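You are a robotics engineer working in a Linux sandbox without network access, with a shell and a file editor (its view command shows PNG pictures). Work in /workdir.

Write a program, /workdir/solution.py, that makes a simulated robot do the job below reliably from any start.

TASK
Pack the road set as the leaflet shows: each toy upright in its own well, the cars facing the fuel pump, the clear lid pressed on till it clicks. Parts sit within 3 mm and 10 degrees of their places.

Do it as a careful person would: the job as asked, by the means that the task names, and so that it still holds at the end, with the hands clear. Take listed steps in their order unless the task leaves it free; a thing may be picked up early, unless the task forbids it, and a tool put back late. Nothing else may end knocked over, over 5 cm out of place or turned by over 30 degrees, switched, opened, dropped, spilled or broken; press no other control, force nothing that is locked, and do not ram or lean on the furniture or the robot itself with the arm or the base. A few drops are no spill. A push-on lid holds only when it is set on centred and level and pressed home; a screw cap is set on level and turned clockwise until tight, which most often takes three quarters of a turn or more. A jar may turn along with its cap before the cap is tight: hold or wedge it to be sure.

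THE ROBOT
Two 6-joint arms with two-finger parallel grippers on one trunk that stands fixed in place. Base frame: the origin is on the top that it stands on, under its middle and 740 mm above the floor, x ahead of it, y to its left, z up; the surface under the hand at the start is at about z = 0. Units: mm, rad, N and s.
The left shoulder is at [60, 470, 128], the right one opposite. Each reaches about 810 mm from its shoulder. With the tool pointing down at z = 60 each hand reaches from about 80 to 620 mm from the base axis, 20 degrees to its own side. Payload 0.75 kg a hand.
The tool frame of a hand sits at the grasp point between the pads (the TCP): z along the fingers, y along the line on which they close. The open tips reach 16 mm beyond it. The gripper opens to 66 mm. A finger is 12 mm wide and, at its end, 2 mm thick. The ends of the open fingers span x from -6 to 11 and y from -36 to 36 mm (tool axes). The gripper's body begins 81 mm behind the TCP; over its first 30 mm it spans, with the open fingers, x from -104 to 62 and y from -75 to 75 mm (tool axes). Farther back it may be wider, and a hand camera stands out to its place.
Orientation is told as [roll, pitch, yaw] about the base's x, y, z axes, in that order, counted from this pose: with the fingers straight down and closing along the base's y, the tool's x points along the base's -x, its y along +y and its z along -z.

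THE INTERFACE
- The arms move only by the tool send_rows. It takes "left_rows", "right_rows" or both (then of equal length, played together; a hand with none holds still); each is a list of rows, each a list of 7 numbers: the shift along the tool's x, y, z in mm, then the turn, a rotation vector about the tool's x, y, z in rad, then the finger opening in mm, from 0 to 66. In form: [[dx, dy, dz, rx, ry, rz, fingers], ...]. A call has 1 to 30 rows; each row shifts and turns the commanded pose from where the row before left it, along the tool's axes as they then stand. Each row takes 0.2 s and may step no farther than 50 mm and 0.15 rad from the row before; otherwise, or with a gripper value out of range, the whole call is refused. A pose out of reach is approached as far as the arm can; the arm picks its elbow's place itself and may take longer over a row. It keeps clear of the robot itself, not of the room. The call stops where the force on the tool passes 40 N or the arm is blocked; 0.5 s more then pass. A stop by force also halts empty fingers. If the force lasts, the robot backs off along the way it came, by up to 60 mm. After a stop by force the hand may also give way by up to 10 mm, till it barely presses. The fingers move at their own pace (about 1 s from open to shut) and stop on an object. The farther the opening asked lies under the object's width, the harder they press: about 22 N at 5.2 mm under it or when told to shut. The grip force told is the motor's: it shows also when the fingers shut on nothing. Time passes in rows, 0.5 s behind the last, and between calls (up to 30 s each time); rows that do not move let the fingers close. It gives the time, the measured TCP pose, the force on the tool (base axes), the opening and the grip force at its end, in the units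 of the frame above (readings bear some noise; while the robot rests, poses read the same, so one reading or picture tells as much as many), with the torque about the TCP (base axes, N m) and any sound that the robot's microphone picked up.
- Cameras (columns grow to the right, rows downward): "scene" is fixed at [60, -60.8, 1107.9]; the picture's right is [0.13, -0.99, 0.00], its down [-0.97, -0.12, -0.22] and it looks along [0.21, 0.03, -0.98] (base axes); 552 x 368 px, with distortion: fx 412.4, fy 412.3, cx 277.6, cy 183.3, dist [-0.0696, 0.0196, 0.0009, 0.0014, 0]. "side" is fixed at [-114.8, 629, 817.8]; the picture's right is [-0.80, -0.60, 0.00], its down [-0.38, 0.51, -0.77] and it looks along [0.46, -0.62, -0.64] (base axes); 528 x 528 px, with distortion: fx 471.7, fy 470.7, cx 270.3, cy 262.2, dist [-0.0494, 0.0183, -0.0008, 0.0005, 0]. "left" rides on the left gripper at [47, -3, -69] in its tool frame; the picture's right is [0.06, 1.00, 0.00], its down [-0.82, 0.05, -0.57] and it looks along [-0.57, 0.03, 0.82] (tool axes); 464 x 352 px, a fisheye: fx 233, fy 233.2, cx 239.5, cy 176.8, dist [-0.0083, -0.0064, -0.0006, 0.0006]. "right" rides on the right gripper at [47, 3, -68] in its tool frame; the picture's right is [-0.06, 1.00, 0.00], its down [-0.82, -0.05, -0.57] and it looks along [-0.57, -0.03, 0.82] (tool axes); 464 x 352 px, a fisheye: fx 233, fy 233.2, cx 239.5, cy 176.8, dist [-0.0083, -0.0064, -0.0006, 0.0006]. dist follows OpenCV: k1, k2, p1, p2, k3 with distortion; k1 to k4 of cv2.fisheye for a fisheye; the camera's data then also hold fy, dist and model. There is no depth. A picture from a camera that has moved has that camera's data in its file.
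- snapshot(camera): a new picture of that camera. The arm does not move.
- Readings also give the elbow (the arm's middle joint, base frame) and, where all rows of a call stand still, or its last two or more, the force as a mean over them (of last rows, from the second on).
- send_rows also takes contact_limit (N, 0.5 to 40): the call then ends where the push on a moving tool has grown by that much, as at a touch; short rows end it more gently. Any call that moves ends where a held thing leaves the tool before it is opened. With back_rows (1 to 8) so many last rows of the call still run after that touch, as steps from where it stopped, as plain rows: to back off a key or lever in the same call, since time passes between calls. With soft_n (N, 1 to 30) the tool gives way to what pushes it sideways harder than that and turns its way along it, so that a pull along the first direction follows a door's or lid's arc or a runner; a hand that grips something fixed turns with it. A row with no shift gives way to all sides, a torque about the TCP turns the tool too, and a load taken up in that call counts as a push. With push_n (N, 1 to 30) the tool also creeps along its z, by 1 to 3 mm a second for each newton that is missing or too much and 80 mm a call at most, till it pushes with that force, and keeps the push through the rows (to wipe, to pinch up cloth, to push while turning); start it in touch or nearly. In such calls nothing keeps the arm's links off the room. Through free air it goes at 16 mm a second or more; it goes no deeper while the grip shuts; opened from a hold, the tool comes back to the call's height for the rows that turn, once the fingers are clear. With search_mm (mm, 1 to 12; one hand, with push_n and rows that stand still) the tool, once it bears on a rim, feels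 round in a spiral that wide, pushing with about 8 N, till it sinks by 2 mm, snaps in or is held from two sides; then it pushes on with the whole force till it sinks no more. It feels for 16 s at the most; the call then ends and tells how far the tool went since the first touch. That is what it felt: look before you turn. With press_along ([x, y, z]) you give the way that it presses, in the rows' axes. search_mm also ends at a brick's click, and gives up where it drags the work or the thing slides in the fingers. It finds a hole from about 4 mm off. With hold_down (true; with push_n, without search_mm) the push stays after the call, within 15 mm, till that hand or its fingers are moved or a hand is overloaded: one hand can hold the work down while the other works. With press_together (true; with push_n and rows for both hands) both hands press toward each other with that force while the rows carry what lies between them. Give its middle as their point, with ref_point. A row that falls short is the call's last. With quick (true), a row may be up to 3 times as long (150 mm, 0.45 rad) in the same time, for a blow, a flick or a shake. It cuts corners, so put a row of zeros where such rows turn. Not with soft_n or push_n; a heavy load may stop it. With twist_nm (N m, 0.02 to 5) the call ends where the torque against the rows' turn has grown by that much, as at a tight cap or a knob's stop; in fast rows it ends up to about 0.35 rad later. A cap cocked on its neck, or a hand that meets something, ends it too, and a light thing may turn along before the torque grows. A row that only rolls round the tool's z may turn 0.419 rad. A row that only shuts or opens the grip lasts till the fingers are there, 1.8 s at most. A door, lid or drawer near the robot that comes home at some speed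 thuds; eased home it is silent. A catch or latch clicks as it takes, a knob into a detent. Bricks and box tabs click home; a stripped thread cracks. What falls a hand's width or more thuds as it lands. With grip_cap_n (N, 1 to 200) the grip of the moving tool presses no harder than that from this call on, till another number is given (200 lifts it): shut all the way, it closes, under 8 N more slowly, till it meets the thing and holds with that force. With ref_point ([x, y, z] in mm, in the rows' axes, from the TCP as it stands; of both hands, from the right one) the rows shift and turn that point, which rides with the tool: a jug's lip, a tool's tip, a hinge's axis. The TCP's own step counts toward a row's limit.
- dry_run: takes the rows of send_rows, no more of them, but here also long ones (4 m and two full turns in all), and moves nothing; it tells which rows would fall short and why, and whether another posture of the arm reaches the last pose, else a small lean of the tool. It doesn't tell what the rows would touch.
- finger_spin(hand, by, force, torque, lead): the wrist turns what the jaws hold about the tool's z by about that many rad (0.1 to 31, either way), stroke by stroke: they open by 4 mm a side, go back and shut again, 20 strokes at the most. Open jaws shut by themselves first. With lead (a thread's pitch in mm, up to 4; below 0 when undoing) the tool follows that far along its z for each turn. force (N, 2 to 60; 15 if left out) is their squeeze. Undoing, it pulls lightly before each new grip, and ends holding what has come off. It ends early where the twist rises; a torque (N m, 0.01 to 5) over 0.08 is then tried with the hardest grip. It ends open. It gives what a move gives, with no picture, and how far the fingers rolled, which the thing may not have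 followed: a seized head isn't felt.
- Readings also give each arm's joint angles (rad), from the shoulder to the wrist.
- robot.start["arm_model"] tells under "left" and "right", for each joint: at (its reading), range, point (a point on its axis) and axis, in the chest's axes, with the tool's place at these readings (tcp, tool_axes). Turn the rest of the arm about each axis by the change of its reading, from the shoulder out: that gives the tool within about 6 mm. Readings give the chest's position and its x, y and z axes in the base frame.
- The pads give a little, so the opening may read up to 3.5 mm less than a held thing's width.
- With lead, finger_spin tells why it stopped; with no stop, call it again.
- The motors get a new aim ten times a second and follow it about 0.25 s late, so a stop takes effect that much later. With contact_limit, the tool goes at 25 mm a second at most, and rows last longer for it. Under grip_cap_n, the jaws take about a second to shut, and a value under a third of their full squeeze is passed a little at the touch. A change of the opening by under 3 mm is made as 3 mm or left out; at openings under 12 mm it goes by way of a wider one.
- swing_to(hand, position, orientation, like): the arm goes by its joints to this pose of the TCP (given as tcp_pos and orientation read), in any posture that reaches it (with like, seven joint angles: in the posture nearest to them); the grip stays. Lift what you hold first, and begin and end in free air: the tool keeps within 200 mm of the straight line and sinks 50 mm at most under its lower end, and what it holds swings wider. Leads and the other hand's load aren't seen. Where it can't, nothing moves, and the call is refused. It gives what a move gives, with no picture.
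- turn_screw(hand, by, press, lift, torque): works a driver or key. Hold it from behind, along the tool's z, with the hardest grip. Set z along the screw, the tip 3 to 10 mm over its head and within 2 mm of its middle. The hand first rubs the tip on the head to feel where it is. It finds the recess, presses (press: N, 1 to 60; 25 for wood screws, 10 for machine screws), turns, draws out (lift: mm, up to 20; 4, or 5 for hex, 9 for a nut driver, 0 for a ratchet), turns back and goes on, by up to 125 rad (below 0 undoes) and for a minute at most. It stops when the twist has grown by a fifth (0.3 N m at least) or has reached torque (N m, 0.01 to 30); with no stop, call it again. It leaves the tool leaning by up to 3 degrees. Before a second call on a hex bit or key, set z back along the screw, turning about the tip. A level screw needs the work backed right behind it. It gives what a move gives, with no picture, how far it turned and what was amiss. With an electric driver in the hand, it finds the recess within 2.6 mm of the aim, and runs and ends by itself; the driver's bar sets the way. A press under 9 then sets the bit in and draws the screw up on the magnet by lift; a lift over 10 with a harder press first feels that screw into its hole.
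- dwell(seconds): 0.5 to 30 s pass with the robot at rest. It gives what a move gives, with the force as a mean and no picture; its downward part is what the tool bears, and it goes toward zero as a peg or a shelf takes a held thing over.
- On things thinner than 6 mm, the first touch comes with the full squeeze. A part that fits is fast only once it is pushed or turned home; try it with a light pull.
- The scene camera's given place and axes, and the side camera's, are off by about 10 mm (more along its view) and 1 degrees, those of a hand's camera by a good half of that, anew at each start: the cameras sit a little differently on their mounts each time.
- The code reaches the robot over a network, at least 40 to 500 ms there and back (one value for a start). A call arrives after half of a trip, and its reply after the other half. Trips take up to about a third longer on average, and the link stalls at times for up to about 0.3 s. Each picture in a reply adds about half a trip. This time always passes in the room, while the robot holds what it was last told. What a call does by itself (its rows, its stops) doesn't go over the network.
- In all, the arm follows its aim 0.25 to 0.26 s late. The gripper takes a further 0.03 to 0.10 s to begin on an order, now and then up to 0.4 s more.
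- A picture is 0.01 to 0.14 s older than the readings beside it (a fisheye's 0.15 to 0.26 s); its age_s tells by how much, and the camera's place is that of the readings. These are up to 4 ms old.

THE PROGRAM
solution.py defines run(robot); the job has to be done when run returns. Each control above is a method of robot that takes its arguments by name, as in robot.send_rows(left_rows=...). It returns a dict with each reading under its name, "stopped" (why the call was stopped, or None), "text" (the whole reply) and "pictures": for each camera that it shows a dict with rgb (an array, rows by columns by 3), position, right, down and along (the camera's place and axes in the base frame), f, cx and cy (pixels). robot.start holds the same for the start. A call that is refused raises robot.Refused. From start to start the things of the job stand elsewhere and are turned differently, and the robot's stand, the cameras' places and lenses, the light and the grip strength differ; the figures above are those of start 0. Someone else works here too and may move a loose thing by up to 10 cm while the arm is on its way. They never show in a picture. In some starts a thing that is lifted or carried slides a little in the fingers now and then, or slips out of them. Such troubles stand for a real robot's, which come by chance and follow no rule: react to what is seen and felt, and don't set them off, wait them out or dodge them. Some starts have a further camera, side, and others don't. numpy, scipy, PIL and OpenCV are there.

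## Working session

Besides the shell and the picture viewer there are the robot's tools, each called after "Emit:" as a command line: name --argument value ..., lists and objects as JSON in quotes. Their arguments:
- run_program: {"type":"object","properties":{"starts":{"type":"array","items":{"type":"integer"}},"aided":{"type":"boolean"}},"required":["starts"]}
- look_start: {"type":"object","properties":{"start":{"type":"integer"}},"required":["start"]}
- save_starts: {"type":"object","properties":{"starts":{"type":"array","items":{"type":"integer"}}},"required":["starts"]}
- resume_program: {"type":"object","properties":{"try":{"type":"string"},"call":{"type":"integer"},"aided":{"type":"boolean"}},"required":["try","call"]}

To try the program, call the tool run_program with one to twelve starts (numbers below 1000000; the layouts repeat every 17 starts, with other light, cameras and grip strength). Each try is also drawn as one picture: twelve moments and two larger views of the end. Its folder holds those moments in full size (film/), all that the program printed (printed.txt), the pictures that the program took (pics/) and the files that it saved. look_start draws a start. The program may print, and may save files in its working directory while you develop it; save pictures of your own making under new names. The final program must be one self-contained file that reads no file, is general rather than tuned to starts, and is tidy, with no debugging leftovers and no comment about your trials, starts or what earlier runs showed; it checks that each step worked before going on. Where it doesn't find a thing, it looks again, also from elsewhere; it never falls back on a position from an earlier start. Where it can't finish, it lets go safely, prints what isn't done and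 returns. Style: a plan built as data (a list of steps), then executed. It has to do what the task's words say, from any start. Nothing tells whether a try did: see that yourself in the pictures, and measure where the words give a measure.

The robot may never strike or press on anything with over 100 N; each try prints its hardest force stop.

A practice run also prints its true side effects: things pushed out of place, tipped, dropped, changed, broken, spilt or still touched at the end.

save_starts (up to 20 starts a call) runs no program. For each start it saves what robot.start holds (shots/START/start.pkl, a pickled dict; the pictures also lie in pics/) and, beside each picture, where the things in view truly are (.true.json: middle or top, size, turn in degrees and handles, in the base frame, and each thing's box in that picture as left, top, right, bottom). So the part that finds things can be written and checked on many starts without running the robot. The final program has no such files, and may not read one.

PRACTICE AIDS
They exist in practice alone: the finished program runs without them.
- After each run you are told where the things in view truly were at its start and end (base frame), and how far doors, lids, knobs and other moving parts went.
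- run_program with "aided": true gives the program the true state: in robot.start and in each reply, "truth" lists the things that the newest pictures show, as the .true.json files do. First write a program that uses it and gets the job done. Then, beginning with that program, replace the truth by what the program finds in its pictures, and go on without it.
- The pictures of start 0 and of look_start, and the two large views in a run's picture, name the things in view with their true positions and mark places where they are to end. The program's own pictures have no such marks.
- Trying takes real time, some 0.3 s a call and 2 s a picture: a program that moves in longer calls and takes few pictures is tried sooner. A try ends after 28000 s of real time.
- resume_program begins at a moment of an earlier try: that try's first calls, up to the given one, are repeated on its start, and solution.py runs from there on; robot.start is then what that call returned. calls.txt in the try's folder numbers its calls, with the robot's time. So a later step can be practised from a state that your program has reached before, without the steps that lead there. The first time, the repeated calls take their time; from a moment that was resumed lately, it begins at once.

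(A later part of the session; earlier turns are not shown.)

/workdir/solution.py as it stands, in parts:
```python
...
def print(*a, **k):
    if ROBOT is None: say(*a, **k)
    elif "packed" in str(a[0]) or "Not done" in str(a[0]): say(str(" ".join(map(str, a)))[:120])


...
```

```bash
cd /workdir && cat src/10_geometry.py src/20_pictures.py src/22_colours.py
```

```text
import itertools
from contextlib import suppress
from dataclasses import dataclass, field
from functools import cache, cached_property

import cv2
import numpy as np
from scipy.cluster.vq import kmeans2
from scipy.optimize import least_squares
from scipy.spatial import ConvexHull
from scipy.spatial.distance import cdist
from scipy.spatial.transform import Rotation

# ---------------------------------------------------------------- geometry (mm, rad)

X, Y, Z = np.eye(3)
DEG = np.pi / 180


def unit(v):
    return v / (np.linalg.norm(v, axis=-1, keepdims=True) + 1e-12)


def wrap(angle):
    return (angle + np.pi) % (2 * np.pi) - np.pi


def frame(turn=(0, 0, 0), at=(0, 0, 0)):
    """A 4x4 pose from a rotation (vector or matrix) and a place."""
    turn = np.asarray(turn, float)
    pose = np.eye(4)
    pose[:3, :3] = turn if turn.ndim == 2 else cv2.Rodrigues(turn)[0]
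    pose[:3, 3] = at
    return pose


def shift(*at):
    return frame(at=np.ravel(at))


def twist(v):
    return frame(v[3:6], v[:3])


def inv(pose):
    return frame(pose[:3, :3].T, -pose[:3, :3].T @ pose[:3, 3])


def apply(pose, points):
    """Points moved by one pose, or by each of a stack of poses."""
    if pose.ndim == 2:
        return points @ pose[:3, :3].T + pose[:3, 3]
    return points @ pose[:, :3, :3].transpose(0, 2, 1) + pose[:, None, :3, 3]


def rotvec(pose):
    return Rotation.from_matrix(pose[..., :3, :3]).as_rotvec()


def difference(a, b):
    """The shift and the turn that lead from pose a to pose b, in a's axes."""
    step = inv(a) @ b
    return np.r_[step[:3, 3], rotvec(step)]


def turned(pose, turn, about):
    """The pose turned by a rotation vector about a point, both in the pose's parent frame."""
    return shift(about) @ frame(turn) @ shift(-np.asarray(about, float)) @ pose


def between(a, b, part):
    return a @ twist(difference(a, b) * part)


def heading(pose):
    return np.arctan2(pose[1, 0], pose[0, 0])


def axis_turns(axis, angles):
    """Rotation matrices about one coordinate axis, for an array of angles."""
    i, j = (axis + 1) % 3, (axis + 2) % 3
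    out = np.zeros(np.shape(angles) + (3, 3))
    out[..., axis, axis] = 1
    out[..., i, i] = out[..., j, j] = np.cos(angles)
    out[..., j, i] = np.sin(angles)
    out[..., i, j] = -out[..., j, i]
    return out


def frames(turns, places):
    out = np.zeros(turns.shape[:-2] + (4, 4))
    out[..., :3, :3], out[..., :3, 3], out[..., 3, 3] = turns, places, 1
    return out


TOOL_DOWN = frame(np.diag([-1.0, 1.0, -1.0]))


def tool_pose(at, yaw, reach_out=0.0, lean=0.0):
    """A tool pose whose camera looks toward yaw, its fingers raised that way by reach_out."""
    return frame(Z * yaw, at) @ frame(-Y * reach_out) @ frame(X * lean) @ TOOL_DOWN


class Trouble(Exception):
    """A step did not work out."""


class Stopped(Trouble):
    """The robot broke off a move."""


# ---------------------------------------------------------------- pictures

# Corners of a finger in the tool frame, y counted from half the opening.
TIP_NEAR, TIP_FAR, TIP_BACK = np.array([[8.52, 0.03, 16.05], [-1.35, -0.06, 16.0], [8.52, 1.71, 16.05]])
ROOT_FAR, ROOT_BACK = np.array([[-26.44, 7.0, -53.1], [18.92, 24.89, -36.1]])
FINGER_EDGES = [(TIP_NEAR, TIP_FAR, 6, 0.15, 0.85), (TIP_FAR, ROOT_FAR, 24, 0.03, 0.9),
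                (ROOT_BACK, TIP_BACK, 24, 0.2, 0.97)]
FINGER_BLADE = np.array([TIP_NEAR, TIP_FAR, TIP_BACK, ROOT_FAR, ROOT_BACK,
                         [19, 5.3, -36], [-30, 8, -64], [-27, 27, -53]])
FINGER_ROOT = np.array([[x, y, z] for x, z in [(18, -34), (26, -38), (30, -46), (26, -60), (-24, -60)]
                        for y in (7.5, 30)])
MIRROR = np.array([1, -1, 1])


def sample(image, pixels):
    """Image values at an array of sub-pixel places."""
    flat = pixels.reshape(-1, 2).astype(np.float32)
    padded = np.vstack([flat, np.zeros((-len(flat) % 1024, 2), np.float32)]).reshape(-1, 1024, 2)
    if not len(padded):
        return np.zeros(pixels.shape[:-1] + image.shape[2:], image.dtype)
    values = cv2.remap(image, padded, None, cv2.INTER_LINEAR, borderMode=cv2.BORDER_REPLICATE)
    return values.reshape(-1, *image.shape[2:])[:len(flat)].reshape(pixels.shape[:-1] + image.shape[2:])


class Picture:
    """One camera picture with its lens model, and the camera's pose as read and as corrected."""

    def __init__(self, data):
        self.rgb = np.asarray(data["rgb"], np.float32)
        self.grey = self.rgb.mean(2)
        self.size = np.array(self.grey.shape[::-1])
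        self.focal = np.array([data["f"], data.get("fy", data["f"])], np.float32)
        self.centre = np.array([data["cx"], data["cy"]], np.float32)
        self.dist = np.r_[data.get("dist", []), np.zeros(5)].tolist()
        self.fisheye = data.get("model") == "fisheye"
        u, _, v = np.linalg.svd(np.array([data["right"], data["down"], data["along"]]).T)
        self.pose = self.read = frame(u @ v, data["position"])
        self.arm = self.joints = self.opening = self.white = None
        self.clear = np.ones(self.grey.shape, np.float32)
        self.clear[:3] = self.clear[-3:] = self.clear[:, :3] = self.clear[:, -3:] = 0
        if self.fisheye:
            rows, cols = np.indices(self.grey.shape)
            self.clear[np.hypot(cols - self.centre[0], rows - self.centre[1]) > 1.03 * self.focal[0]] = 0

    @cached_property
    def whiteness(self):
        return self.rgb.min(2)

    @cached_property
    def warmth(self):
        return 100 * self.rgb[..., 0] / (self.rgb[..., 2] + 10)

    @cached_property
    def evidence(self):
        return colour_evidence(self.rgb, self.white)

    def evidence_at(self, pixels, colours):
        cols, rows = (np.clip(pixels[..., i] + 0.5, 0, self.size[i] - 1).astype(int) for i in (0, 1))
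        return self.evidence[rows, cols, colours]

    def project(self, points):
        """Pixels of points given in the camera's frame."""
        d = self.dist
        if self.fisheye:
            radius = np.hypot(points[..., 0], points[..., 1]) + 1e-9
            angle = np.minimum(np.arctan2(radius, points[..., 2]), 1.6)
            a2 = angle * angle
            scale = angle * (1 + a2 * (d[0] + a2 * (d[1] + a2 * (d[2] + a2 * d[3])))) / radius
            return points[..., :2] * scale[..., None] * self.focal + self.centre
        depth = np.maximum(points[..., 2], 1.0)
        x, y = points[..., 0] / depth, points[..., 1] / depth
        r2 = np.minimum(x * x + y * y, 2.0)
        scale = 1 + r2 * (d[0] + r2 * (d[1] + r2 * d[4]))
        bent = [x * scale + 2 * d[2] * x * y + d[3] * (r2 + 2 * x * x),
                y * scale + 2 * d[3] * x * y + d[2] * (r2 + 2 * y * y)]
        return np.stack(bent, -1) * self.focal + self.centre

    def pixels(self, points):
        """Pixels of points given in the base frame."""
        return self.project(apply(inv(self.pose), points))

    def rays(self, pixels):
        """Unit rays through pixels, in the camera's frame."""
        guess = (pixels - self.centre) / self.focal
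        for _ in range(4):
            radius = np.linalg.norm(guess, axis=-1, keepdims=True) + 1e-9
            if self.fisheye:
                rays = np.concatenate([guess * np.sin(radius) / radius, np.cos(radius)], -1)
            else:
                rays = unit(np.concatenate([guess, np.ones_like(radius)], -1))
            guess = guess + (pixels - self.project(rays)) / self.focal
        return rays

    def on_level(self, pixels, height):
        """Where the rays through pixels meet a level plane, in the base frame."""
        rays = self.rays(pixels) @ self.pose[:3, :3].T
        return self.pose[:3, 3] + rays * ((height - self.pose[2, 3]) / np.minimum(rays[..., 2:], -1e-3))

    def flatten(self, image, plane, half_size, cell):
        """The image laid onto a plane (posed in the camera's frame), rows along its y."""
        xs, ys = (np.arange(-half, half + 1e-6, cell) for half in half_size)
        grid = np.stack([*np.meshgrid(xs, ys), np.zeros((len(ys), len(xs)))], -1)
        pixels = self.project(apply(plane, grid)).astype(np.float32)
        return cv2.remap(image, pixels, None, cv2.INTER_LINEAR)

    def hull_mask(self, hulls, margin):
        """1 where none of the convex point sets (camera frame) shows, with a margin in pixels."""
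        mask = np.ones(self.grey.shape, np.float32)
        for points in hulls:
            if points[:, 2].max() > 5:
                outline = cv2.convexHull(np.round(self.project(points)).astype(np.int32))
                cv2.fillConvexPoly(mask, outline, 0)
        return cv2.erode(mask, np.ones((2 * margin + 1,) * 2))

    def hide_fingers(self, tool_in_camera, margin=2):
        hulls = [apply(tool_in_camera, (part + Y * self.opening / 2) * side)
                 for part in (FINGER_BLADE, FINGER_ROOT) for side in (1, MIRROR)]
        self.clear = self.clear * self.hull_mask(hulls, margin)

    def across(self, points, tangents):
        """Pixels of edge points (camera frame) and the edges' unit normals in the picture."""
        pixels = self.project(points)
        along = unit(self.project(points + 0.2 * tangents) - pixels)
        return pixels, np.c_[-along[:, 1], along[:, 0]]


def profiles(image, pixels, normals, reach):
    """Image values on short lines across edges, and the offsets at which they were taken."""
    offsets = np.arange(-reach - 1.5, reach + 1.6, 0.5)
    lines = pixels[:, None] + normals[:, None] * offsets[:, None]
    beside = np.c_[normals[:, 1], -normals[:, 0]][:, None] * 0.8
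    return sample(image, np.array([lines - beside, lines, lines + beside])).mean(0), offsets


def peaks(slope, merit, offsets):
    """Per line, the sub-pixel place and the merit of the best local top of the slope."""
    before, here, after = slope[:, :-2], slope[:, 1:-1], slope[:, 2:]
    merit = merit[:, 1:-1] * ((here >= before) & (here >= after))
    line, best = np.arange(len(slope)), merit.argmax(1)
    a, b, c = before[line, best], here[line, best], after[line, best]
    fine = np.clip((a - c) / (2 * (a - 2 * b + c) - 1e-6), -1, 1)
    return offsets[best + 1] + 0.75 + 0.5 * fine, merit[line, best]


def rising_edges(grey, pixels, normals, reach):
    """Offsets and strengths of the clearest dark-to-bright steps along the normals."""
    values, offsets = profiles(grey, pixels, normals, reach)
    slope = values[:, 3:] - values[:, :-3]
    return peaks(slope, slope, offsets)


@dataclass
class Matches:
    """Model points and the picture lines on which they were found."""
    picture: Picture
    to_camera: np.ndarray
    points: np.ndarray
    targets: np.ndarray
    normals: np.ndarray
    weights: np.ndarray

    def misses(self, pose):
        pixels = self.picture.project(apply(self.to_camera @ pose, self.points))
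        return ((pixels - self.targets) * self.normals).sum(1)


def align(pose, matches, scale, prior=None):
    """Robust Gauss-Newton fit of a pose to edge matches; prior(pose) gives further residuals."""
    weights = np.concatenate([m.weights for m in matches])
    steps = np.array([0.01] * 3 + [1e-4] * 3)
    nudges = [twist(row) for row in np.diag(steps)]

    def residuals(trial):
        return np.concatenate([m.misses(trial) for m in matches] + ([prior(trial)] if prior else []))

    for _ in range(3):
        now = residuals(pose)
        slopes = np.array([residuals(pose @ nudge) - now for nudge in nudges]).T / steps
        weight = np.ones(len(now))
        weight[:len(weights)] = weights / (1 + (now[:len(weights)] / scale) ** 2)
        normal = slopes.T @ (slopes * weight[:, None]) + np.diag([0.02] * 3 + [10.0] * 3)
        pose = pose @ twist(-np.linalg.solve(normal, slopes.T @ (weight * now)))
    return pose


def find_fingers(pictures, tool_in_camera):
    """The tool's pose in the camera's frame, from the open fingers' outline in several pictures."""
    picture = pictures[0]
    grey = np.percentile([p.grey for p in pictures], 70, axis=0).astype(np.float32)
    points = np.vstack([a + (b - a) * np.linspace(lo, hi, n)[:, None] for a, b, n, lo, hi in FINGER_EDGES])
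    tangents = np.vstack([np.tile(unit(b - a), (n, 1)) for a, b, n, _, _ in FINGER_EDGES])
    points = points + Y * picture.opening / 2
    points, tangents = np.vstack([points, points * MIRROR]), np.vstack([tangents, -tangents * MIRROR])
    tangents = tangents @ tool_in_camera[:3, :3].T
    _, normals = picture.across(apply(tool_in_camera, points), tangents)
    span = np.arange(-21, 21.1, 1.5)
    moves = np.array(list(itertools.product(span, span, span)))
    smooth = np.log(cv2.GaussianBlur(grey, (0, 0), 1.5) + 15)
    pixels = picture.project(apply(tool_in_camera, points[::2]) + moves[:, None])
    step = sample(smooth, pixels + 4 * normals[::2]) - sample(smooth, pixels - 4 * normals[::2])
    pose = shift(moves[np.minimum(step, 0.6).mean(1).argmax()]) @ tool_in_camera
    for reach in (7, 5, 3, 2, 2):
        pixels, normals = picture.across(apply(pose, points), tangents)
        offsets, strength = rising_edges(grey, pixels, normals, reach)
        found = Matches(picture, np.eye(4), points, pixels + normals * offsets[:, None], normals, 1.0 * (strength > 6))
        pose = align(pose, [found], reach / 5, lambda trial: difference(tool_in_camera, trial)[3:] * 60)
    return pose, np.mean((abs(found.misses(pose)) < 0.7) * found.weights)


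# ---------------------------------------------------------------- colours

# Each colour in full light relative to the base's white, its deepest shade, and how much it strays.
COLOURS = {
    "red": ((0.85, 0.23, 0.23), 0.22, 0.060), "orange": ((0.92, 0.38, 0.13), 0.22, 0.060),
    "yellow": ((1.00, 0.80, 0.17), 0.15, 0.075), "green": ((0.17, 0.64, 0.28), 0.25, 0.085),
    "teal": ((0.17, 0.55, 0.51), 0.25, 0.085), "blue": ((0.18, 0.39, 0.82), 0.22, 0.075),
    "white": ((1.05, 1.06, 1.07), 0.24, 0.025), "grey": ((0.55, 0.59, 0.64), 0.22, 0.030),
    "black": ((0.20, 0.21, 0.24), 0.10, 0.080), "mat": ((0.58, 0.68, 0.70), 0.30, 0.025),
    "wood": ((0.97, 0.84, 0.60), 0.22, 0.040),
}
COLOUR_NAMES = list(COLOURS)
MAT, WOOD, GREEN = (COLOUR_NAMES.index(name) for name in ("mat", "wood", "green"))
WOOD_GLOW = np.array([1.0, 0.88, 0.7])


def colour_evidence(rgb, white):
    """Per pixel and colour, from -1 to 1: how much better that colour explains it than any other."""
    shades = cv2.GaussianBlur(rgb / white.astype(np.float32), (0, 0), 0.7)
    squares, sums = (shades * shades).sum(2), shades.sum(2)

    def shaded(lit, deepest, brightest):
        lit = lit.astype(np.float32)
        along = shades @ lit
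        shade = np.clip(along / (lit @ lit), deepest, brightest)
        return squares - 2 * shade * along + shade * shade * (lit @ lit)

    def glaring(lit):
        lit = 0.9 * lit.astype(np.float32)
        glare = np.clip((sums - lit.sum()) / 3, 0, 0.7)
        return squares - 2 * shades @ lit + lit @ lit + glare * (3 * glare - 2 * sums + 2 * lit.sum())

    likely = np.zeros((len(COLOURS),) + squares.shape, np.float32)
    for layer, (name, (lit, deepest, stray)) in zip(likely, COLOURS.items()):
        lit = np.array(lit)
        looks = [(1, shaded(lit, deepest, 1.15))]
        if name not in ("mat", "wood"):
            looks += [(0.04 if name == "black" else 0.25, glaring(lit)), (0.6, shaded(lit * WOOD_GLOW, deepest, 0.6))]
        spread = 4 * (0.012 + stray * np.sqrt(squares / 2)) ** 2
        for odds, miss in looks:
            np.maximum(layer, odds / (1 + np.maximum(miss, 0) / spread) ** 3, out=layer)
    rival = np.maximum(likely[[MAT, WOOD]].max(0), 0.3 * likely.max(0)) + 0.01
    evidence = (likely - rival) / (likely + rival)
    evidence[MAT] = (likely[MAT] - likely[WOOD]) / (likely[MAT] + likely[WOOD] + 0.01)
    return np.ascontiguousarray(np.moveaxis(evidence, 0, 2))
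```

```bash
cd /workdir && cat src/25_shapes.py src/30_base.py src/45_calibration.py
```

```text
# ---------------------------------------------------------------- shapes made of convex parts

def box(length, width, low, high, x=0.0, y=0.0, bevel=0.0):
    corners = np.array(list(itertools.product((-1, 1), repeat=3)))
    half = np.array([length, width, high - low]) / 2
    return np.vstack([corners * (half - bevel * (1 - axis)) for axis in np.eye(3)]) + [x, y, (low + high) / 2]


def rounded_box(length, width, low, high, radius):
    half = np.array([length, width, high - low]) / 2
    corner = half - radius + radius * unit(np.array(list(itertools.product((0, 1), repeat=3)))[1:])
    return np.vstack([corner * signs for signs in itertools.product((-1, 1), repeat=3)]) + Z * (low + high) / 2


def lathe(*rings, sides=24):
    """A round part about z from (radius, height) pairs."""
    angles = np.arange(sides) * 2 * np.pi / sides
    return np.vstack([np.c_[r * np.cos(angles), r * np.sin(angles), np.full(sides, z)] for r, z in rings])


def prism(outline, width, y=0.0):
    """An (x, z) outline drawn out along y."""
    return np.array([[x, y + side * width / 2, z] for x, z in outline for side in (-1, 1)])


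def disc(radius, width, z, x=0.0, sides=24):
    return prism(lathe((radius, 0), sides=sides)[:, :2] + [x, z], width)


def sphere_points(count):
    z = 1 - (2 * np.arange(count) + 1) / count
    angles = np.arange(count) * np.pi * (3 - 5 ** 0.5)
    return np.c_[np.sqrt(1 - z * z) * np.cos(angles), np.sqrt(1 - z * z) * np.sin(angles), z]


VIEW_DIRECTIONS = sphere_points(150)


@dataclass
class View:
    """A picture, the mask of its usable pixels, and the height under which a thing is hidden in a well."""
    picture: Picture
    mask: np.ndarray
    lowest: float = -np.inf


class Shape:
    """Coloured convex parts, with sample points on their edges and on their outer surface."""

    def __init__(self, parts, spacing=1.5):
        self.parts = [points for _, points in parts]
        self.colours = np.array([COLOUR_NAMES.index(colour) for colour, _ in parts])
        self.colour = self.colours[0]
        self.hulls = [ConvexHull(points) for points in self.parts]
        planes = [np.unique(hull.equations.round(5), axis=0) for hull in self.hulls]
        self.planes = np.vstack(planes)
        self.firsts = np.cumsum([0] + [len(p) for p in planes[:-1]])
        corners = np.vstack(self.parts)
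        self.corners = corners[ConvexHull(corners).vertices]
        self.centre = (corners.min(0) + corners.max(0)) / 2
        self.radius = np.linalg.norm(self.corners - self.centre, axis=1).max()
        self.spacing = spacing

    def distances(self, points):
        """How far points lie outside each part, at least (negative inside)."""
        return np.maximum.reduceat(points @ self.planes[:, :3].T + self.planes[:, 3], self.firsts, axis=-1)

    def cast(self, origins, rays):
        """Distance along each ray to the first part it meets (inf for none), and that part's colour (-1)."""
        normals = self.planes[:, :3].T
        closing = rays @ normals + 1e-12
        travel = -(origins @ normals + self.planes[:, 3]) / closing
        enter = np.maximum.reduceat(np.where(closing < 0, travel, -np.inf), self.firsts, axis=1)
        leave = np.minimum.reduceat(np.where(closing > 0, travel, np.inf), self.firsts, axis=1)
        enter[(enter > leave) | (leave < 0)] = np.inf
        depth = enter.min(1)
        return depth, np.where(np.isinf(depth), -1, self.colours[enter.argmin(1)])

    @cached_property
    def edges(self):
        """Points on the parts' edges, the edges' directions, and the normals of the faces beside them."""
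        found = []
        for hull in self.hulls:
            for face, corner in np.argwhere(hull.neighbors > np.arange(len(hull.neighbors))[:, None]):
                normals = hull.equations[[face, hull.neighbors[face, corner]], :3]
                a, b = hull.points[np.delete(hull.simplices[face], corner)]
                count = int(round(np.linalg.norm(b - a) / self.spacing)) * (normals[0] @ normals[1] < 0.9999)
                found += [[a + (b - a) * (i + 0.5) / count, unit(b - a), *normals] for i in range(count)]
        found = np.array(found)
        return found[self.distances(found[:, 0]).min(1) > -0.01]

    def skin(self, spacing):
        """Points that cover the outer surface, its edges and corners first."""
        points = np.vstack([self.corners, self.edges[:, 0], self.surface[0]])
        kept, nearest = [0], np.full(len(points), np.inf)
        while True:
            nearest = np.minimum(nearest, np.linalg.norm(points - points[kept[-1]], axis=1))
            open_corners = nearest[:len(self.corners)] > spacing / 3
            if not open_corners.any() and nearest.max() < spacing:
                return points[kept]
            kept.append(nearest[:len(self.corners) if open_corners.any() else None].argmax())

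    @cached_property
    def cover(self):
        return self.skin(self.radius / 6)

    @cached_property
    def surface(self):
        """Evenly spread points, their colours, and the area each shows toward each view direction."""
        triangles = np.vstack([hull.points[hull.simplices] for hull in self.hulls])
        normals = np.vstack([hull.equations[:, :3] for hull in self.hulls])
        colours = np.repeat(self.colours, [len(hull.simplices) for hull in self.hulls])
        areas = np.linalg.norm(np.cross(triangles[:, 1] - triangles[:, 0], triangles[:, 2] - triangles[:, 0]), axis=1) / 2
        random = np.random.default_rng(0)
        chosen = random.choice(len(areas), 8000, p=areas / areas.sum())
        points = np.einsum("nk,nkj->nj", random.dirichlet(np.ones(3), len(chosen)), triangles[chosen])
        outside = self.distances(points + 0.005 * normals[chosen]).min(1) > 0
        points, chosen = points[outside], chosen[outside]
        apart = np.c_[points, 2 * normals[chosen], 3 * np.eye(len(COLOUR_NAMES))[colours[chosen]]]
        centres, cluster = kmeans2(apart, apart[:240], minit="matrix", iter=6)
        kept = np.argmin(cdist(centres, apart), axis=1)
        share = np.bincount(cluster, minlength=len(kept)) * areas.sum() / 8000
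        points, normals = points[kept], normals[chosen[kept]]
        shown = [np.isinf(self.cast(points + 0.05 * normals, np.tile(way, (len(kept), 1)))[0]) for way in VIEW_DIRECTIONS]
        return points, normals * share[:, None], colours[chosen[kept]], np.array(shown)

    def outline(self, eye):
        """The edge points that show from the eye (in the shape's frame): borders of colours and creases.

        Gives the points, their tangents, and the colours on their two sides (-1 is the background)."""
        points, tangents, first, second = self.edges.transpose(1, 0, 2)
        rays = points - eye
        aside = 0.05 * unit(np.cross(rays, tangents))
        (near, before), (far, after) = self.cast(eye, rays - aside), self.cast(eye, rays + aside)
        facing = np.maximum((unit(rays) * first).sum(1), (unit(rays) * second).sum(1))
        crease = (facing < -0.15) & ((first * second).sum(1) < 0.3) & (abs(first[:, 2] - second[:, 2]) > 0.7)
        active = ((before != after) | crease) & ((abs(np.minimum(near, far) - 1) < 0.01) | (np.minimum(before, after) < 0))
        return points[active], tangents[active], before[active], after[active]

    def match(self, view, pose, reach):
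        """Find the outline in a view, up to reach pixels from where the pose puts it."""
        picture, to_camera = view.picture, inv(view.picture.pose)
        seen = to_camera @ pose
        points, tangents, before, after = self.outline(inv(seen)[:3, 3])
        pixels, normals = picture.across(apply(seen, points), tangents @ seen[:3, :3].T)
        free = (sample(view.mask, pixels + normals) > 0.99) & (sample(view.mask, pixels - normals) > 0.99)
        free &= apply(pose, points)[:, 2] > view.lowest
        points, pixels, normals, before, after = points[free], pixels[free], normals[free], before[free], after[free]
        values, offsets = profiles(picture.rgb / picture.white.astype(np.float32), pixels, normals, reach)
        slope = np.linalg.norm(values[:, 3:] - values[:, :-3], axis=2)
        middles = offsets[:-3] + 0.75
        agreement = np.zeros(slope.shape)
        for colours, sign in ((before, -1.3), (after, 1.3)):
            inside, outside = (picture.evidence_at(pixels[:, None] + normals[:, None] * (middles + way)[:, None], colours[:, None])
                               for way in (sign, -sign))
            agreement += (inside - outside) * ((colours >= 0) & (before != after))[:, None]
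        merit = np.sqrt(slope) * np.clip(0.4 + agreement, 0.03, 1.5) / (1 + (middles / reach) ** 2)
        found, merit = peaks(slope, merit, offsets)
        return Matches(picture, to_camera, points, pixels + normals * found[:, None], normals, np.clip(merit * 5 - 0.2, 0, 1))

    def score(self, poses, views):
        """For a stack of poses: the area (mm2) whose colours the views confirm, and the area they show."""
        points, areas, colours, shown = self.surface
        confirmed, visible = np.zeros((2, len(poses)))
        for view in views:
            seen = inv(view.picture.pose) @ poses
            eye = -unit(np.einsum("nij,ni->nj", seen[:, :3, :3], seen[:, :3, 3]))
            pixels = view.picture.project(apply(seen.astype(np.float32), points.astype(np.float32)))
            weights = np.maximum(eye @ areas.T, 0) * shown[(eye @ VIEW_DIRECTIONS.T).argmax(1)] * sample(view.mask, pixels)
            if view.lowest > -np.inf:
                weights *= apply(poses, points)[..., 2] > view.lowest
            confirmed += (weights * view.picture.evidence_at(pixels, colours)).sum(1)
            visible += weights.sum(1)
        return confirmed, visible


# ---------------------------------------------------------------- the base and its wells

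MAT_TOP = 9.0
BASE_TOP = 25.6
BASE_HALF = np.array([145.0, 90.0])
WELL_DEPTH = 12.0
WALL_TOP = 5.4


@dataclass(eq=False)
class Well:
    """A well in the base's frame (x toward the pump, y toward the cones); no width means round.

    overhang: the height at which the toy's ends stand out over its wheels."""
    toy: str
    x: float
    y: float
    length: float
    width: float = 0.0
    overhang: float = 0.0

    @property
    def seat(self):
        """The pose of the packed toy in the base's frame."""
        return shift(self.x, self.y, -WELL_DEPTH)

    def outline(self):
        """Points on the rim, and the directions that lead out of the well there."""
        if not self.width:
            angles = np.arange(0, 2 * np.pi, 5 / self.length)
            out = np.c_[np.cos(angles), np.sin(angles), 0 * angles]
            return [self.x, self.y, 0] + out * self.length / 2, out
        points, out = [], []
        for normal, depth, side in [(X, self.length, self.width), (-X, self.length, self.width),
                                    (Y, self.width, self.length), (-Y, self.width, self.length)]:
            for along in np.linspace(2 - side / 2, side / 2 - 2, int(side / 2.5)):
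                points.append([self.x, self.y, 0] + normal * depth / 2 + np.cross(Z, normal) * along)
                out.append(normal)
        return np.array(points), np.array(out)


# The leaflet's steps, in their order.
LEAFLET = [
    [Well("cone", x, 54, 27.4, 27.4) for x in (-110, -66, 66, 110)],
    [Well("stop sign", -22, 54, 24.3), Well("arrow sign", 22, 54, 24.3)],
    [Well("barrier", -98, 0, 53.5, 19.5), Well("barrier", 98, 0, 53.5, 19.5), Well("traffic light", 0, 0, 22.4, 22.4)],
    [Well("drum", -44, 0, 27.3), Well("drum", 44, 0, 27.3)],
    [Well("red car", -98, -54, 59.6, 27.3, 5.5), Well("blue car", -26, -54, 59.6, 27.3, 5.5),
     Well("green car", 46, -54, 59.6, 27.3, 5.5), Well("fuel pump", 110, -54, 25.5, 19.4)],
]
WELLS = [well for step in LEAFLET for well in step]
WELL_PLACES, WELL_SIZES = np.array([[(well.x, well.y), (well.length, well.width or well.length)] for well in WELLS]).transpose(1, 0, 2)
RIM_POINTS, RIM_OUT = (np.vstack(part) for part in zip(*(well.outline() for well in WELLS)))
BORDER_POINTS, BORDER_OUT = (part[::2] for part in Well("", 0, 0, 274.2, 164.2).outline())
FEWEST_POINTS = 30


def fit_base(picture, pose, reaches, mask=None, prior=None):
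    """Refine the base's pose in the camera's frame on the wells' rims and on the border of its white top.

    Gives the pose, the number of points that fit, and the number of those in view."""
    clear = picture.clear if mask is None else picture.clear * mask
    behind_wall = ((inv(pose)[:3, 3] - BORDER_POINTS) * BORDER_OUT).sum(1, keepdims=True) > 0
    outlines = [(picture.whiteness, RIM_POINTS, RIM_OUT, 1), (picture.warmth, BORDER_POINTS + Z * WALL_TOP * behind_wall, -BORDER_OUT, 0.4)]
    for reach in reaches:
        matches = []
        for image, points, to_white, weight in outlines:
            pixels, normals = picture.across(apply(pose, points), np.cross(Z, to_white) @ pose[:3, :3].T)
            seen = sample(picture.clear, pixels - 2 * normals) * sample(clear, pixels + 1.5 * normals) * sample(clear, pixels + 3 * normals) > 0.99
            pixels, normals = pixels[seen], normals[seen]
            offsets, strength = rising_edges(image, pixels, normals, reach)
            targets = pixels + normals * offsets[:, None]
            contrast = strength / (sample(image, targets + normals) + 12)
            matches.append(Matches(picture, np.eye(4), points[seen], targets, normals, weight * np.clip(contrast * 9 - 0.35, 0, 1)))
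        in_view = sum(len(found.points) for found in matches)
        if in_view < FEWEST_POINTS:
            return pose, 0, in_view
        pose = align(pose, matches, max(reach / 5, 0.3), prior)
    good = np.concatenate([(abs(found.misses(pose)) < slack) & (found.weights > 0.1) for found, slack in zip(matches, (0.7, 1))])
    return pose, int(good.sum()), in_view


def follow_rims(picture, base, things):
    """Fit the base near a pose, with things standing on it or over it.

    Gives its pose in the camera's frame and the share of its outline that was found (None if too little is in view)."""
    to_camera = inv(picture.pose)
    parts = [apply(thing.pose, part) for thing in things for part in thing.shape.parts]
    mask = picture.hull_mask([apply(to_camera, np.maximum(part, [-np.inf, -np.inf, BASE_TOP])) for part in parts if part[:, 2].max() > BASE_TOP], 0)
    expected, fits = to_camera @ base, []

    def prior(trial):
        return difference(expected, trial) * [0.6, 0.6, 0.5, 300, 300, 90]

    for nudge in (0 * X, X, -X, Y, -Y):
        seen, count, in_view = fit_base(picture, expected @ shift(3.5 * nudge), (7, 5, 3, 2, 2), mask, prior)
        if in_view < FEWEST_POINTS and not fits:
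            return expected, None
        fits.append((seen, count / (in_view + 10)))
        if fits[-1][1] > 0.8:
            break
    return max(fits, key=lambda fit: fit[1])


def base_pattern(cell):
    """The base's top as a band-passed picture: white with dark wells."""
    xs, ys = (np.arange(-half, half + 1e-6, cell) for half in BASE_HALF - 5)
    x, y = np.meshgrid(xs, ys)
    top = np.ones(x.shape, np.float32)
    for well in WELLS:
        if well.width:
            top[(abs(x - well.x) < well.length / 2) & (abs(y - well.y) < well.width / 2)] = 0
        else:
            top[np.hypot(x - well.x, y - well.y) < well.length / 2] = 0
    return cv2.GaussianBlur(top, (0, 0), 1) - cv2.GaussianBlur(top, (0, 0), 10 / cell)


def search_base(picture, guess, span, turns, heights=(0,), mask=None):
    """Look for the base around a guessed pose (camera frame); gives what fit_base gives."""
    cell = 2.5
    pattern = base_pattern(cell)
    clear = picture.clear if mask is None else picture.clear * mask
    layers = np.dstack([np.log(cv2.GaussianBlur(picture.whiteness, (0, 0), 0.7) + 15) * clear, clear])
    candidates = []
    for turn, height in itertools.product(turns, heights):
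        plane = guess @ frame(Z * turn, Z * height)
        flat = picture.flatten(layers, plane, BASE_HALF - 5 + span, cell)
        mean = cv2.GaussianBlur(flat, (0, 0), 10 / cell)
        detail = np.clip(flat[..., 0] - flat[..., 1] * mean[..., 0] / (mean[..., 1] + 1e-3), -0.5, 0.5)
        match = cv2.matchTemplate(detail, pattern, cv2.TM_CCORR)
        row, col = np.unravel_index(match.argmax(), match.shape)
        candidates.append((match.max(), plane @ shift(col * cell - span, row * cell - span, 0)))
    candidates.sort(key=lambda c: -c[0])
    coarse = 6 / np.linalg.norm(candidates[0][1][:3, 3]) * picture.focal[0]
    reaches = np.maximum(np.round(coarse * np.array([1, 0.8, 0.6, 0.4, 0.3, 0.2, 0.1])), 2)
    return max((fit_base(picture, pose, reaches, mask) for _, pose in candidates[:4]), key=lambda fit: fit[1])


def level_base(pose):
    """The pose with its known height and no tilt."""
    return frame(Z * heading(pose), [pose[0, 3], pose[1, 3], BASE_TOP])


def base_white(sightings):
    """A camera's colour for the base's white top in full light, from (picture, base in camera) pairs."""
    spots = np.array([[x, y, 0] for x in range(-130, 131, 5) for y in (-26, 26)])
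    colours = []
    for picture, seen in sightings:
        pixels = picture.project(apply(seen, spots))
        colours.append(sample(cv2.blur(picture.rgb, (3, 3)), pixels[sample(picture.clear, pixels) > 0.99]))
    colours = np.vstack(colours)
    return np.median(colours[colours.sum(1) >= np.percentile(colours.sum(1), 75)], axis=0)


# ---------------------------------------------------------------- calibration on the base

OFFSET_SPREAD = np.array([0.03, 0.01, 0.015, 0.05, 0.05, 0.05])
MOUNT_SPREAD = np.array([6, 6, 6, 0.009, 0.009, 0.009])


def solve_calibration(sightings, fingers):
    """Fit joint offsets, camera mounts and the base's place to sightings of the base.

    A sighting is (picture, base in the camera's frame); fingers maps each arm to its tool's pose in
    the camera's frame. Gives {arm: (offsets, mount)}, the base's pose and each sighting's misfit (mm)."""
    arms = list(fingers)
    tips = np.array([TIP_NEAR + Y * OPEN / 2, TIP_NEAR - Y * OPEN / 2])
    guess = level_base(sightings[0][0].pose @ sightings[0][1])

    def unpack(v):
        fits = {arm: (part[:6] * OFFSET_SPREAD, arm.read_mount @ twist(part[6:] * MOUNT_SPREAD))
                for arm, part in zip(arms, v[3:].reshape(-1, 12))}
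        return fits, guess @ frame(Z * v[2] / 100, [v[0], v[1], 0])

    def misfits(fits, base):
        cameras = [p.arm.forward(p.joints + fits[p.arm][0]) @ fits[p.arm][1] for p, _ in sightings]
        return np.array([difference(base @ inv(seen), camera) for (_, seen), camera in zip(sightings, cameras)]) * [1, 1, 1, 300, 300, 400]

    def residuals(v):
        fits, base = unpack(v)
        rows = misfits(fits, base).ravel() / 0.5
        at_tips = [(apply(fits[arm][1] @ fingers[arm], tips) - tips).ravel() / 0.25 for arm in arms]
        return np.concatenate([rows / (1 + rows ** 2 / 16) ** 0.25, *at_tips, v[3:]])

    fits, base = unpack(least_squares(residuals, np.zeros(3 + 12 * len(arms)), method="lm").x)
    return fits, base, np.sqrt((misfits(fits, base) ** 2).mean(1))


# Where the right hand looks at the base from: offset from its middle, yaw, reach-out and lean (degrees).
CALIBRATION_VIEWS = [((-54, -150, 170), -60, -20, 10), ((-84, 0, 200), 20, 35, -20), ((6, -140, 175), 110, 35, -20),
                     ((-94, -160, 170), 150, -20, -20), ((-34, -130, 175), 130, 30, 20), ((-14, -50, 170), -160, -15, 20)]


def calibration_pose(arm, base, view):
    (x, y, z), yaw, reach_out, lean = view
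    flip = -arm.side
    at = [min(base[0, 3], 365) + x, np.clip(base[1, 3] * flip, -60, 30) * flip + y * flip, z]
    return arm.within_reach(tool_pose(at, yaw * flip * DEG, reach_out * DEG, lean * flip * DEG))


def parked(arm):
    return tool_pose([260, arm.side * 500, 270], 0)
```

```bash
cd /workdir && cat > final.sh <<'E'
#!/bin/bash
# the program without the development lines
cat /workdir/src/[0-9]*.py | grep -v '#DEV$' | python -c "import sys;print(sys.stdin.read().rstrip())" > ${1:-/workdir/solution.py}
E
chmod +x final.sh; ./final.sh /tmp/f.py; cat > lint.py <<'E'
import ast,sys,re,collections
src=open(sys.argv[1]).read();tree=ast.parse(src)
loads=collections.Counter();attrs=collections.Counter()
for n in ast.walk(tree):
    if isinstance(n,ast.Name) and isinstance(n.ctx,ast.Load): loads[n.id]+=1
    if isinstance(n,ast.Attribute) and isinstance(n.ctx,ast.Load): attrs[n.attr]+=1
import builtins
defined=set(dir(builtins))
for n in ast.walk(tree):
    if isinstance(n,(ast.FunctionDef,ast.ClassDef)):
        defined.add(n.name)
        if not loads[n.name] and not attrs[n.name] and n.name not in('run','__init__'): print('unused def',n.name)
    if isinstance(n,(ast.Import,ast.ImportFrom)):
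        for a in n.names:
            defined.add(a.asname or a.name)
            if not loads[a.asname or a.name]: print('unused import',a.name)
    if isinstance(n,ast.Name) and isinstance(n.ctx,ast.Store): defined.add(n.id)
    if isinstance(n,ast.arg): defined.add(n.arg)
    if isinstance(n,ast.ExceptHandler) and n.name: defined.add(n.name)
    if isinstance(n,ast.Attribute) and isinstance(n.ctx,ast.Store) and not attrs[n.attr]: print('unused attr',n.attr,n.lineno)
print('undefined',[k for k in loads if k not in defined])
for n in tree.body:
    if isinstance(n,ast.Assign):
        for t in ast.walk(n):
            if isinstance(t,ast.Name) and isinstance(t.ctx,ast.Store) and not loads[t.id]: print('unused const',t.id)
calls=collections.defaultdict(list)
for n in ast.walk(tree):
    if isinstance(n,ast.Call): calls[getattr(n.func,'id',getattr(n.func,'attr',None))].append(n)
for f in ast.walk(tree):
    if isinstance(f,ast.FunctionDef):
        L={n.id for n in ast.walk(f) if isinstance(n,ast.Name) and isinstance(n.ctx,ast.Load)}
        S={n.id for n in ast.walk(f) if isinstance(n,ast.Name) and isinstance(n.ctx,ast.Store)}|{a.arg for a in f.args.args}
        u=S-L-{'_','self'}
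        if u: print('unused local',f.name,u)
        args=[a.arg for a in f.args.args if a.arg!='self']
        for k,a in enumerate(args):
            if k>=len(args)-len(f.args.defaults) and calls[f.name] and not any(len(c.args)>k or any(w.arg in(a,None) for w in c.keywords) or any(isinstance(x,ast.Starred) for x in c.args) for c in calls[f.name]): print('never given',f.name,a)
lim=int(sys.argv[2])
long=[(i+1,len(l)) for i,l in enumerate(src.split('\n')) if len(l)>lim];print(len(src.split('\n')),'lines; long:',len(long),long[:80])
E
python lint.py /tmp/f.py 120; python lint.py /tmp/f.py 130 | tail -1; grep -n "Stopped" /tmp/f.py
```

```text
unused import field
unused def wrap
unused def on_level
undefined []
never given search_base mask
never given hide_fingers margin
never given __init__ spacing
never given __init__ mark
unused local insert {'pose'}
2236 lines; long: 65 [(480, 122), (491, 122), (504, 123), (521, 131), (526, 126), (536, 123), (595, 135), (607, 140), (612, 147), (617, 132), (622, 129), (632, 148), (707, 122), (714, 121), (727, 122), (737, 130), (754, 122), (763, 125), (773, 124), (848, 122), (916, 122), (966, 128), (1010, 139), (1024, 122), (1141, 121), (1154, 126), (1170, 129), (1197, 130), (1234, 124), (1285, 129), (1348, 147), (1354, 125), (1372, 126), (1433, 125), (1435, 131), (1463, 121), (1489, 127), (1500, 122), (1507, 135), (1520, 135), (1525, 122), (1598, 128), (1602, 124), (1604, 131), (1610, 127), (1625, 123), (1637, 130), (1646, 134), (1649, 121), (1661, 122), (1687, 123), (1690, 122), (1782, 133), (1798, 126), (1842, 130), (1861, 122), (1865, 128), (1884, 123), (2110, 123), (2120, 129), (2121, 127), (2132, 127), (2157, 131), (2205, 131), (2207, 133)]
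2236 lines; long: 17 [(521, 131), (595, 135), (607, 140), (612, 147), (617, 132), (632, 148), (1010, 139), (1348, 147), (1435, 131), (1507, 135), (1520, 135), (1604, 131), (1646, 134), (1782, 133), (2157, 131), (2205, 131), (2207, 133)]
108:class Stopped(Trouble):
920:            raise Stopped(f"the {self.name} arm was stopped: {reply['stopped']}")
```

```bash
cd /workdir && awk 'length>120 && !/#DEV$/ {print FILENAME":"FNR":"$0}' src/*.py | sed 's/^src\///'
```

```text
25_shapes.py:113:        areas = np.linalg.norm(np.cross(triangles[:, 1] - triangles[:, 0], triangles[:, 2] - triangles[:, 0]), axis=1) / 2
25_shapes.py:124:        shown = [np.isinf(self.cast(points + 0.05 * normals, np.tile(way, (len(kept), 1)))[0]) for way in VIEW_DIRECTIONS]
25_shapes.py:137:        active = ((before != after) | crease) & ((abs(np.minimum(near, far) - 1) < 0.01) | (np.minimum(before, after) < 0))
25_shapes.py:154:            inside, outside = (picture.evidence_at(pixels[:, None] + normals[:, None] * (middles + way)[:, None], colours[:, None])
25_shapes.py:159:        return Matches(picture, to_camera, points, pixels + normals * found[:, None], normals, np.clip(merit * 5 - 0.2, 0, 1))
25_shapes.py:169:            weights = np.maximum(eye @ areas.T, 0) * shown[(eye @ VIEW_DIRECTIONS.T).argmax(1)] * sample(view.mask, pixels)
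30_base.py:52:WELL_PLACES, WELL_SIZES = np.array([[(well.x, well.y), (well.length, well.width or well.length)] for well in WELLS]).transpose(1, 0, 2)
30_base.py:64:    outlines = [(picture.whiteness, RIM_POINTS, RIM_OUT, 1), (picture.warmth, BORDER_POINTS + Z * WALL_TOP * behind_wall, -BORDER_OUT, 0.4)]
30_base.py:69:            seen = sample(picture.clear, pixels - 2 * normals) * sample(clear, pixels + 1.5 * normals) * sample(clear, pixels + 3 * normals) > 0.99
30_base.py:74:            matches.append(Matches(picture, np.eye(4), points[seen], targets, normals, weight * np.clip(contrast * 9 - 0.35, 0, 1)))
30_base.py:79:    good = np.concatenate([(abs(found.misses(pose)) < slack) & (found.weights > 0.1) for found, slack in zip(matches, (0.7, 1))])
30_base.py:89:    mask = picture.hull_mask([apply(to_camera, np.maximum(part, [-np.inf, -np.inf, BASE_TOP])) for part in parts if part[:, 2].max() > BASE_TOP], 0)
35_toys.py:10:    pinches: (point, closing axis, width, demerit) for the fingertips. mark: the colour that gives it away on the base."""
35_toys.py:17:        self.rests = [self.standing(frame(Rotation.align_vectors([-Z], [down])[0].as_matrix())) for down in [-Z, *downs]]
35_toys.py:30:    return Kind("orange", parts, 4, [X + 0.218 * Z], [(Z * 24, axis, 14.6, 0.2 * (i > 0)) for i, axis in enumerate(axes)])
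35_toys.py:40:    parts = [("grey", lathe((11.5, 0), (11.5, 5.5))), ("grey", lathe((3, 5), (3, 31), sides=12)), (colour, disc(12.5, 6.7, 42.5))]
35_toys.py:57:    parts = [("black", box(21, 21, 0, 6)), ("grey", lathe((3.5, 5), (3.5, 28), sides=12)), ("black", box(15, 15, 27, 59))]
35_toys.py:66:             ("white", lathe((3.1, 45.7), (5.5, 50.3), (3.1, 55), sides=12)), ("white", box(14.5, 13.8 + PRINT, 30.8, 42.4)),
35_toys.py:76:    return Kind(colour, parts, 1, [Y, -Y, Z], [(np.array([-4, 0, 20]), Y, 21.2, 0), (Z * 11, Y, 24, 1), (Z * 11, X, 58, 2)])
40_arm.py:51:        return elbow, wrist, tool, [waist[..., 2], waist[..., 1], waist[..., 1], fore[..., 0], bent[..., 1], bent[..., 0]]
40_arm.py:119:        if self.held and self.held.name == "lid" and any(sound in str(reply.get("heard")) for sound in ("snap", "click")):
40_arm.py:169:            count = int(np.ceil(max(np.linalg.norm(change[:3]) / step, np.linalg.norm(change[3:]) / min(0.1, step / 80), 1e-6)))
45_calibration.py:23:        return np.array([difference(base @ inv(seen), camera) for (_, seen), camera in zip(sightings, cameras)]) * [1, 1, 1, 300, 300, 400]
45_calibration.py:37:                     ((-94, -160, 170), 150, -20, -20), ((-34, -130, 175), 130, 30, 20), ((-14, -50, 170), -160, -15, 20)]
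50_world.py:104:        return [thing for thing in self.fixtures + self.toys + lid + [self.unexplored] if thing and thing not in without]
50_world.py:117:        beside_wells = (abs(apply(inv(self.base.pose), points)[..., None, :2] - WELL_PLACES) - WELL_SIZES / 2).max(-1).min(-1)
50_world.py:133:        """The toy's pose. A drum's ends look alike: one that lies has tipped off the mat or from its last place, top outward."""
50_world.py:160:                if np.linalg.norm(miss[:3]) < 4.5 and np.linalg.norm(miss[3:5 if toy.name in ("drum", "cone") else 6]) < 10 * DEG:
55_search.py:22:    spread: the first steps' size along and about the base frame's axes. With a world, they keep out of its solid things."""
55_search.py:73:    return picture.clear * picture.hull_mask([apply(to_camera @ t.pose, part) for t in things for part in t.shape.parts], margin)
55_search.py:136:            leaning = settle([pose] * 10 * (number % 3 == 0) + list(frames(turns, point - turns @ kind.centre)), [5, 5, 5, 0.25, 0.25, 0.25], FREE)
55_search.py:142:    """Where a missing toy might be: (place, pose, merit, views) for its free wells, for the table and for the base's top."""
55_search.py:160:    """Add to the world those of the missing toys that the pictures show; gives (merit, name, place) for what might be one."""
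55_search.py:222:            level = judge(HANDLE, climb(HANDLE, seeds, views, [15, 15, 0, 0, 0, 0.1]), views, LEVEL, reaches=(6, 4, 3, 2, 2))
55_search.py:224:            askew = judge(HANDLE, climb(HANDLE, seeds, views, [12, 12, 10, 0.15, 0.15, 0.1]), views, FREE, reaches=(6, 4, 3, 2, 2))
60_planner.py:24:    for (point, axis, width, demerit), side, pitch in itertools.product(pinches, (1, -1), np.arange(0, 360, step) * DEG):
60_planner.py:50:        beside = np.minimum(distances(fingers, others, 12).min(1), clearance(arm, q, BODY_SKIN, others + world.floors, 15) - 3)
60_planner.py:61:    """For toy poses that differ only in place and yaw: each grasp's cost, and the look-alike pose that it is best for."""
60_planner.py:68:        turns, numbers = np.nonzero((tools[0, :, :, 2, 2] < -np.cos(STEEPEST)) & (abs(tools[0, :, :, 2, 1]) < 0.6) & (widths == width))
60_planner.py:81:    rings = [world.floor_levels(grid + np.array([np.cos(a), np.sin(a), 0]) * (toy.shape.radius + 4)) for a in np.arange(8) * np.pi / 4]
60_planner.py:86:    for zone in (abs(grid[:, 1]) < 90, abs(grid[:, 1]) < 130, (grid[:, 1] < -150) & (grid[:, 0] > 220), grid[:, 1] > 130):
60_planner.py:159:    """The best pose in which the arm can leave its toy with the grip that it has: upright, lying, as it is, or where it was."""
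60_planner.py:163:        poses = shift(Z * drop) @ (staging_poses(world, toy, rest).reshape(-1, 1, 4, 4) @ toy.shape.alike).reshape(-1, 4, 4)
60_planner.py:165:        found += zip(hand_costs(world, arm, tools, arm.width, PICK_GAP, toy) + demerit + 2 * drop + 9 * tools[:, 2, 1] ** 2, poses)
60_planner.py:171:ENTRY = np.array([(-3, 0, -12, 1), (-3, 0, -1, 1), (-3, 1.2, 1.5, 1), (-2.5, -1.5, 3, 1), (-1, 1.5, 3.5, 1), (0.5, -1.2, 4, 1),
60_planner.py:186:    """The ways into a well, one for each corner or side. A car's wheels go in sideways first, then its ends lengthwise."""
60_planner.py:198:    """The ways into the well that the arm and the neighbours allow; roomy ones that do not swing the toy in the fingers first."""
60_planner.py:207:            beside = min(clearance(arm, q, load, world.obstacles(toy), 10).min(), clearance(arm, q, hand, world.floors, 10).min() + 2)
60_planner.py:210:                found.append(((4 / beside) ** 2 + (0.08 / (room + 0.06)) ** 2 + 4 * (1 - tilt) + 2 * swing, path @ turn))
60_planner.py:222:    up, down = (shift(Z * max(LID_CARRY - apply(end, LID_BULK.corners)[:, 2].min(), 0)) @ end for end in (source, target))
70_packer.py:5:    "right": [((120, -170, 200), 0, -10), ((370, -60, 180), 0, 15), ((370, -300, 180), 0, 15), ((220, -300, 190), 60, -10),
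70_packer.py:8:    "left": [((370, 280, 200), -135, 0), ((130, 180, 160), -90, 20), ((160, -10, 200), 15, -10), ((370, 150, 190), 0, 10),
70_packer.py:100:            seen, count, in_view = search_base(picture, inv(picture.pose) @ shift(340, 0, BASE_TOP), 170, np.arange(0, 360, 5) * DEG)
70_packer.py:117:            seen, count, in_view = search_base(picture, inv(picture.pose) @ base, 100, np.arange(-16, 17, 4) * DEG, (-15, 15))
70_packer.py:163:        """The base's pose as a picture shows it near its known place, and the share of it that fits (None if it hardly shows)."""
70_packer.py:183:        showing.sort(key=lambda p: -sample(p.clear, p.pixels(rims)).mean() / np.linalg.norm(p.pose[:3, 3] - rims.mean(0)))
70_packer.py:187:                    seen, count, _ = search_base(picture, inv(picture.pose) @ world.base.pose, 140, np.arange(-48, 49, 4) * DEG)
70_packer.py:207:            fits.append(judge(kind, climb(kind, [toy.pose] * 6, views, [5, 5, 0, 0, 0, 0.15], (6, 3, 1, 1)), views, KNOWN))
70_packer.py:445:        """Lower the held lid over the base's wall, steering by the hand's camera; rest is its pose in the base's frame."""
70_packer.py:456:                arm.move(*(base @ shift(Z * height) @ hover @ inv(arm.grip) for height in (max(miss[2], 3), 0)), speed=6, rest=2)
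70_packer.py:457:            arm.move(*(base @ shift(step) @ rest @ inv(arm.grip) for step in LID_ENTRY * [width, width, 1]), speed=2.5, rest=2)
70_packer.py:469:        for rows, options in [([still] * 12, dict(push_n=30, press_along=way.tolist())), ([deeper] * 6 + [still] * 3, {})] * 2:
70_packer.py:495:        """Bring the hands up and empty them, setting down what they still hold. Gives the places where things may have changed."""
90_main.py:16:    plan += [Step(f"pack toy {number + 1} of the leaflet's step {step + 1}", Packer.pack_next, (wells, number), 6, essential=False)
90_main.py:18:    return plan + [Step("check that each toy sits in its well", Packer.inspect), Step("press the lid on", Packer.close_lid, tries=8)]
```

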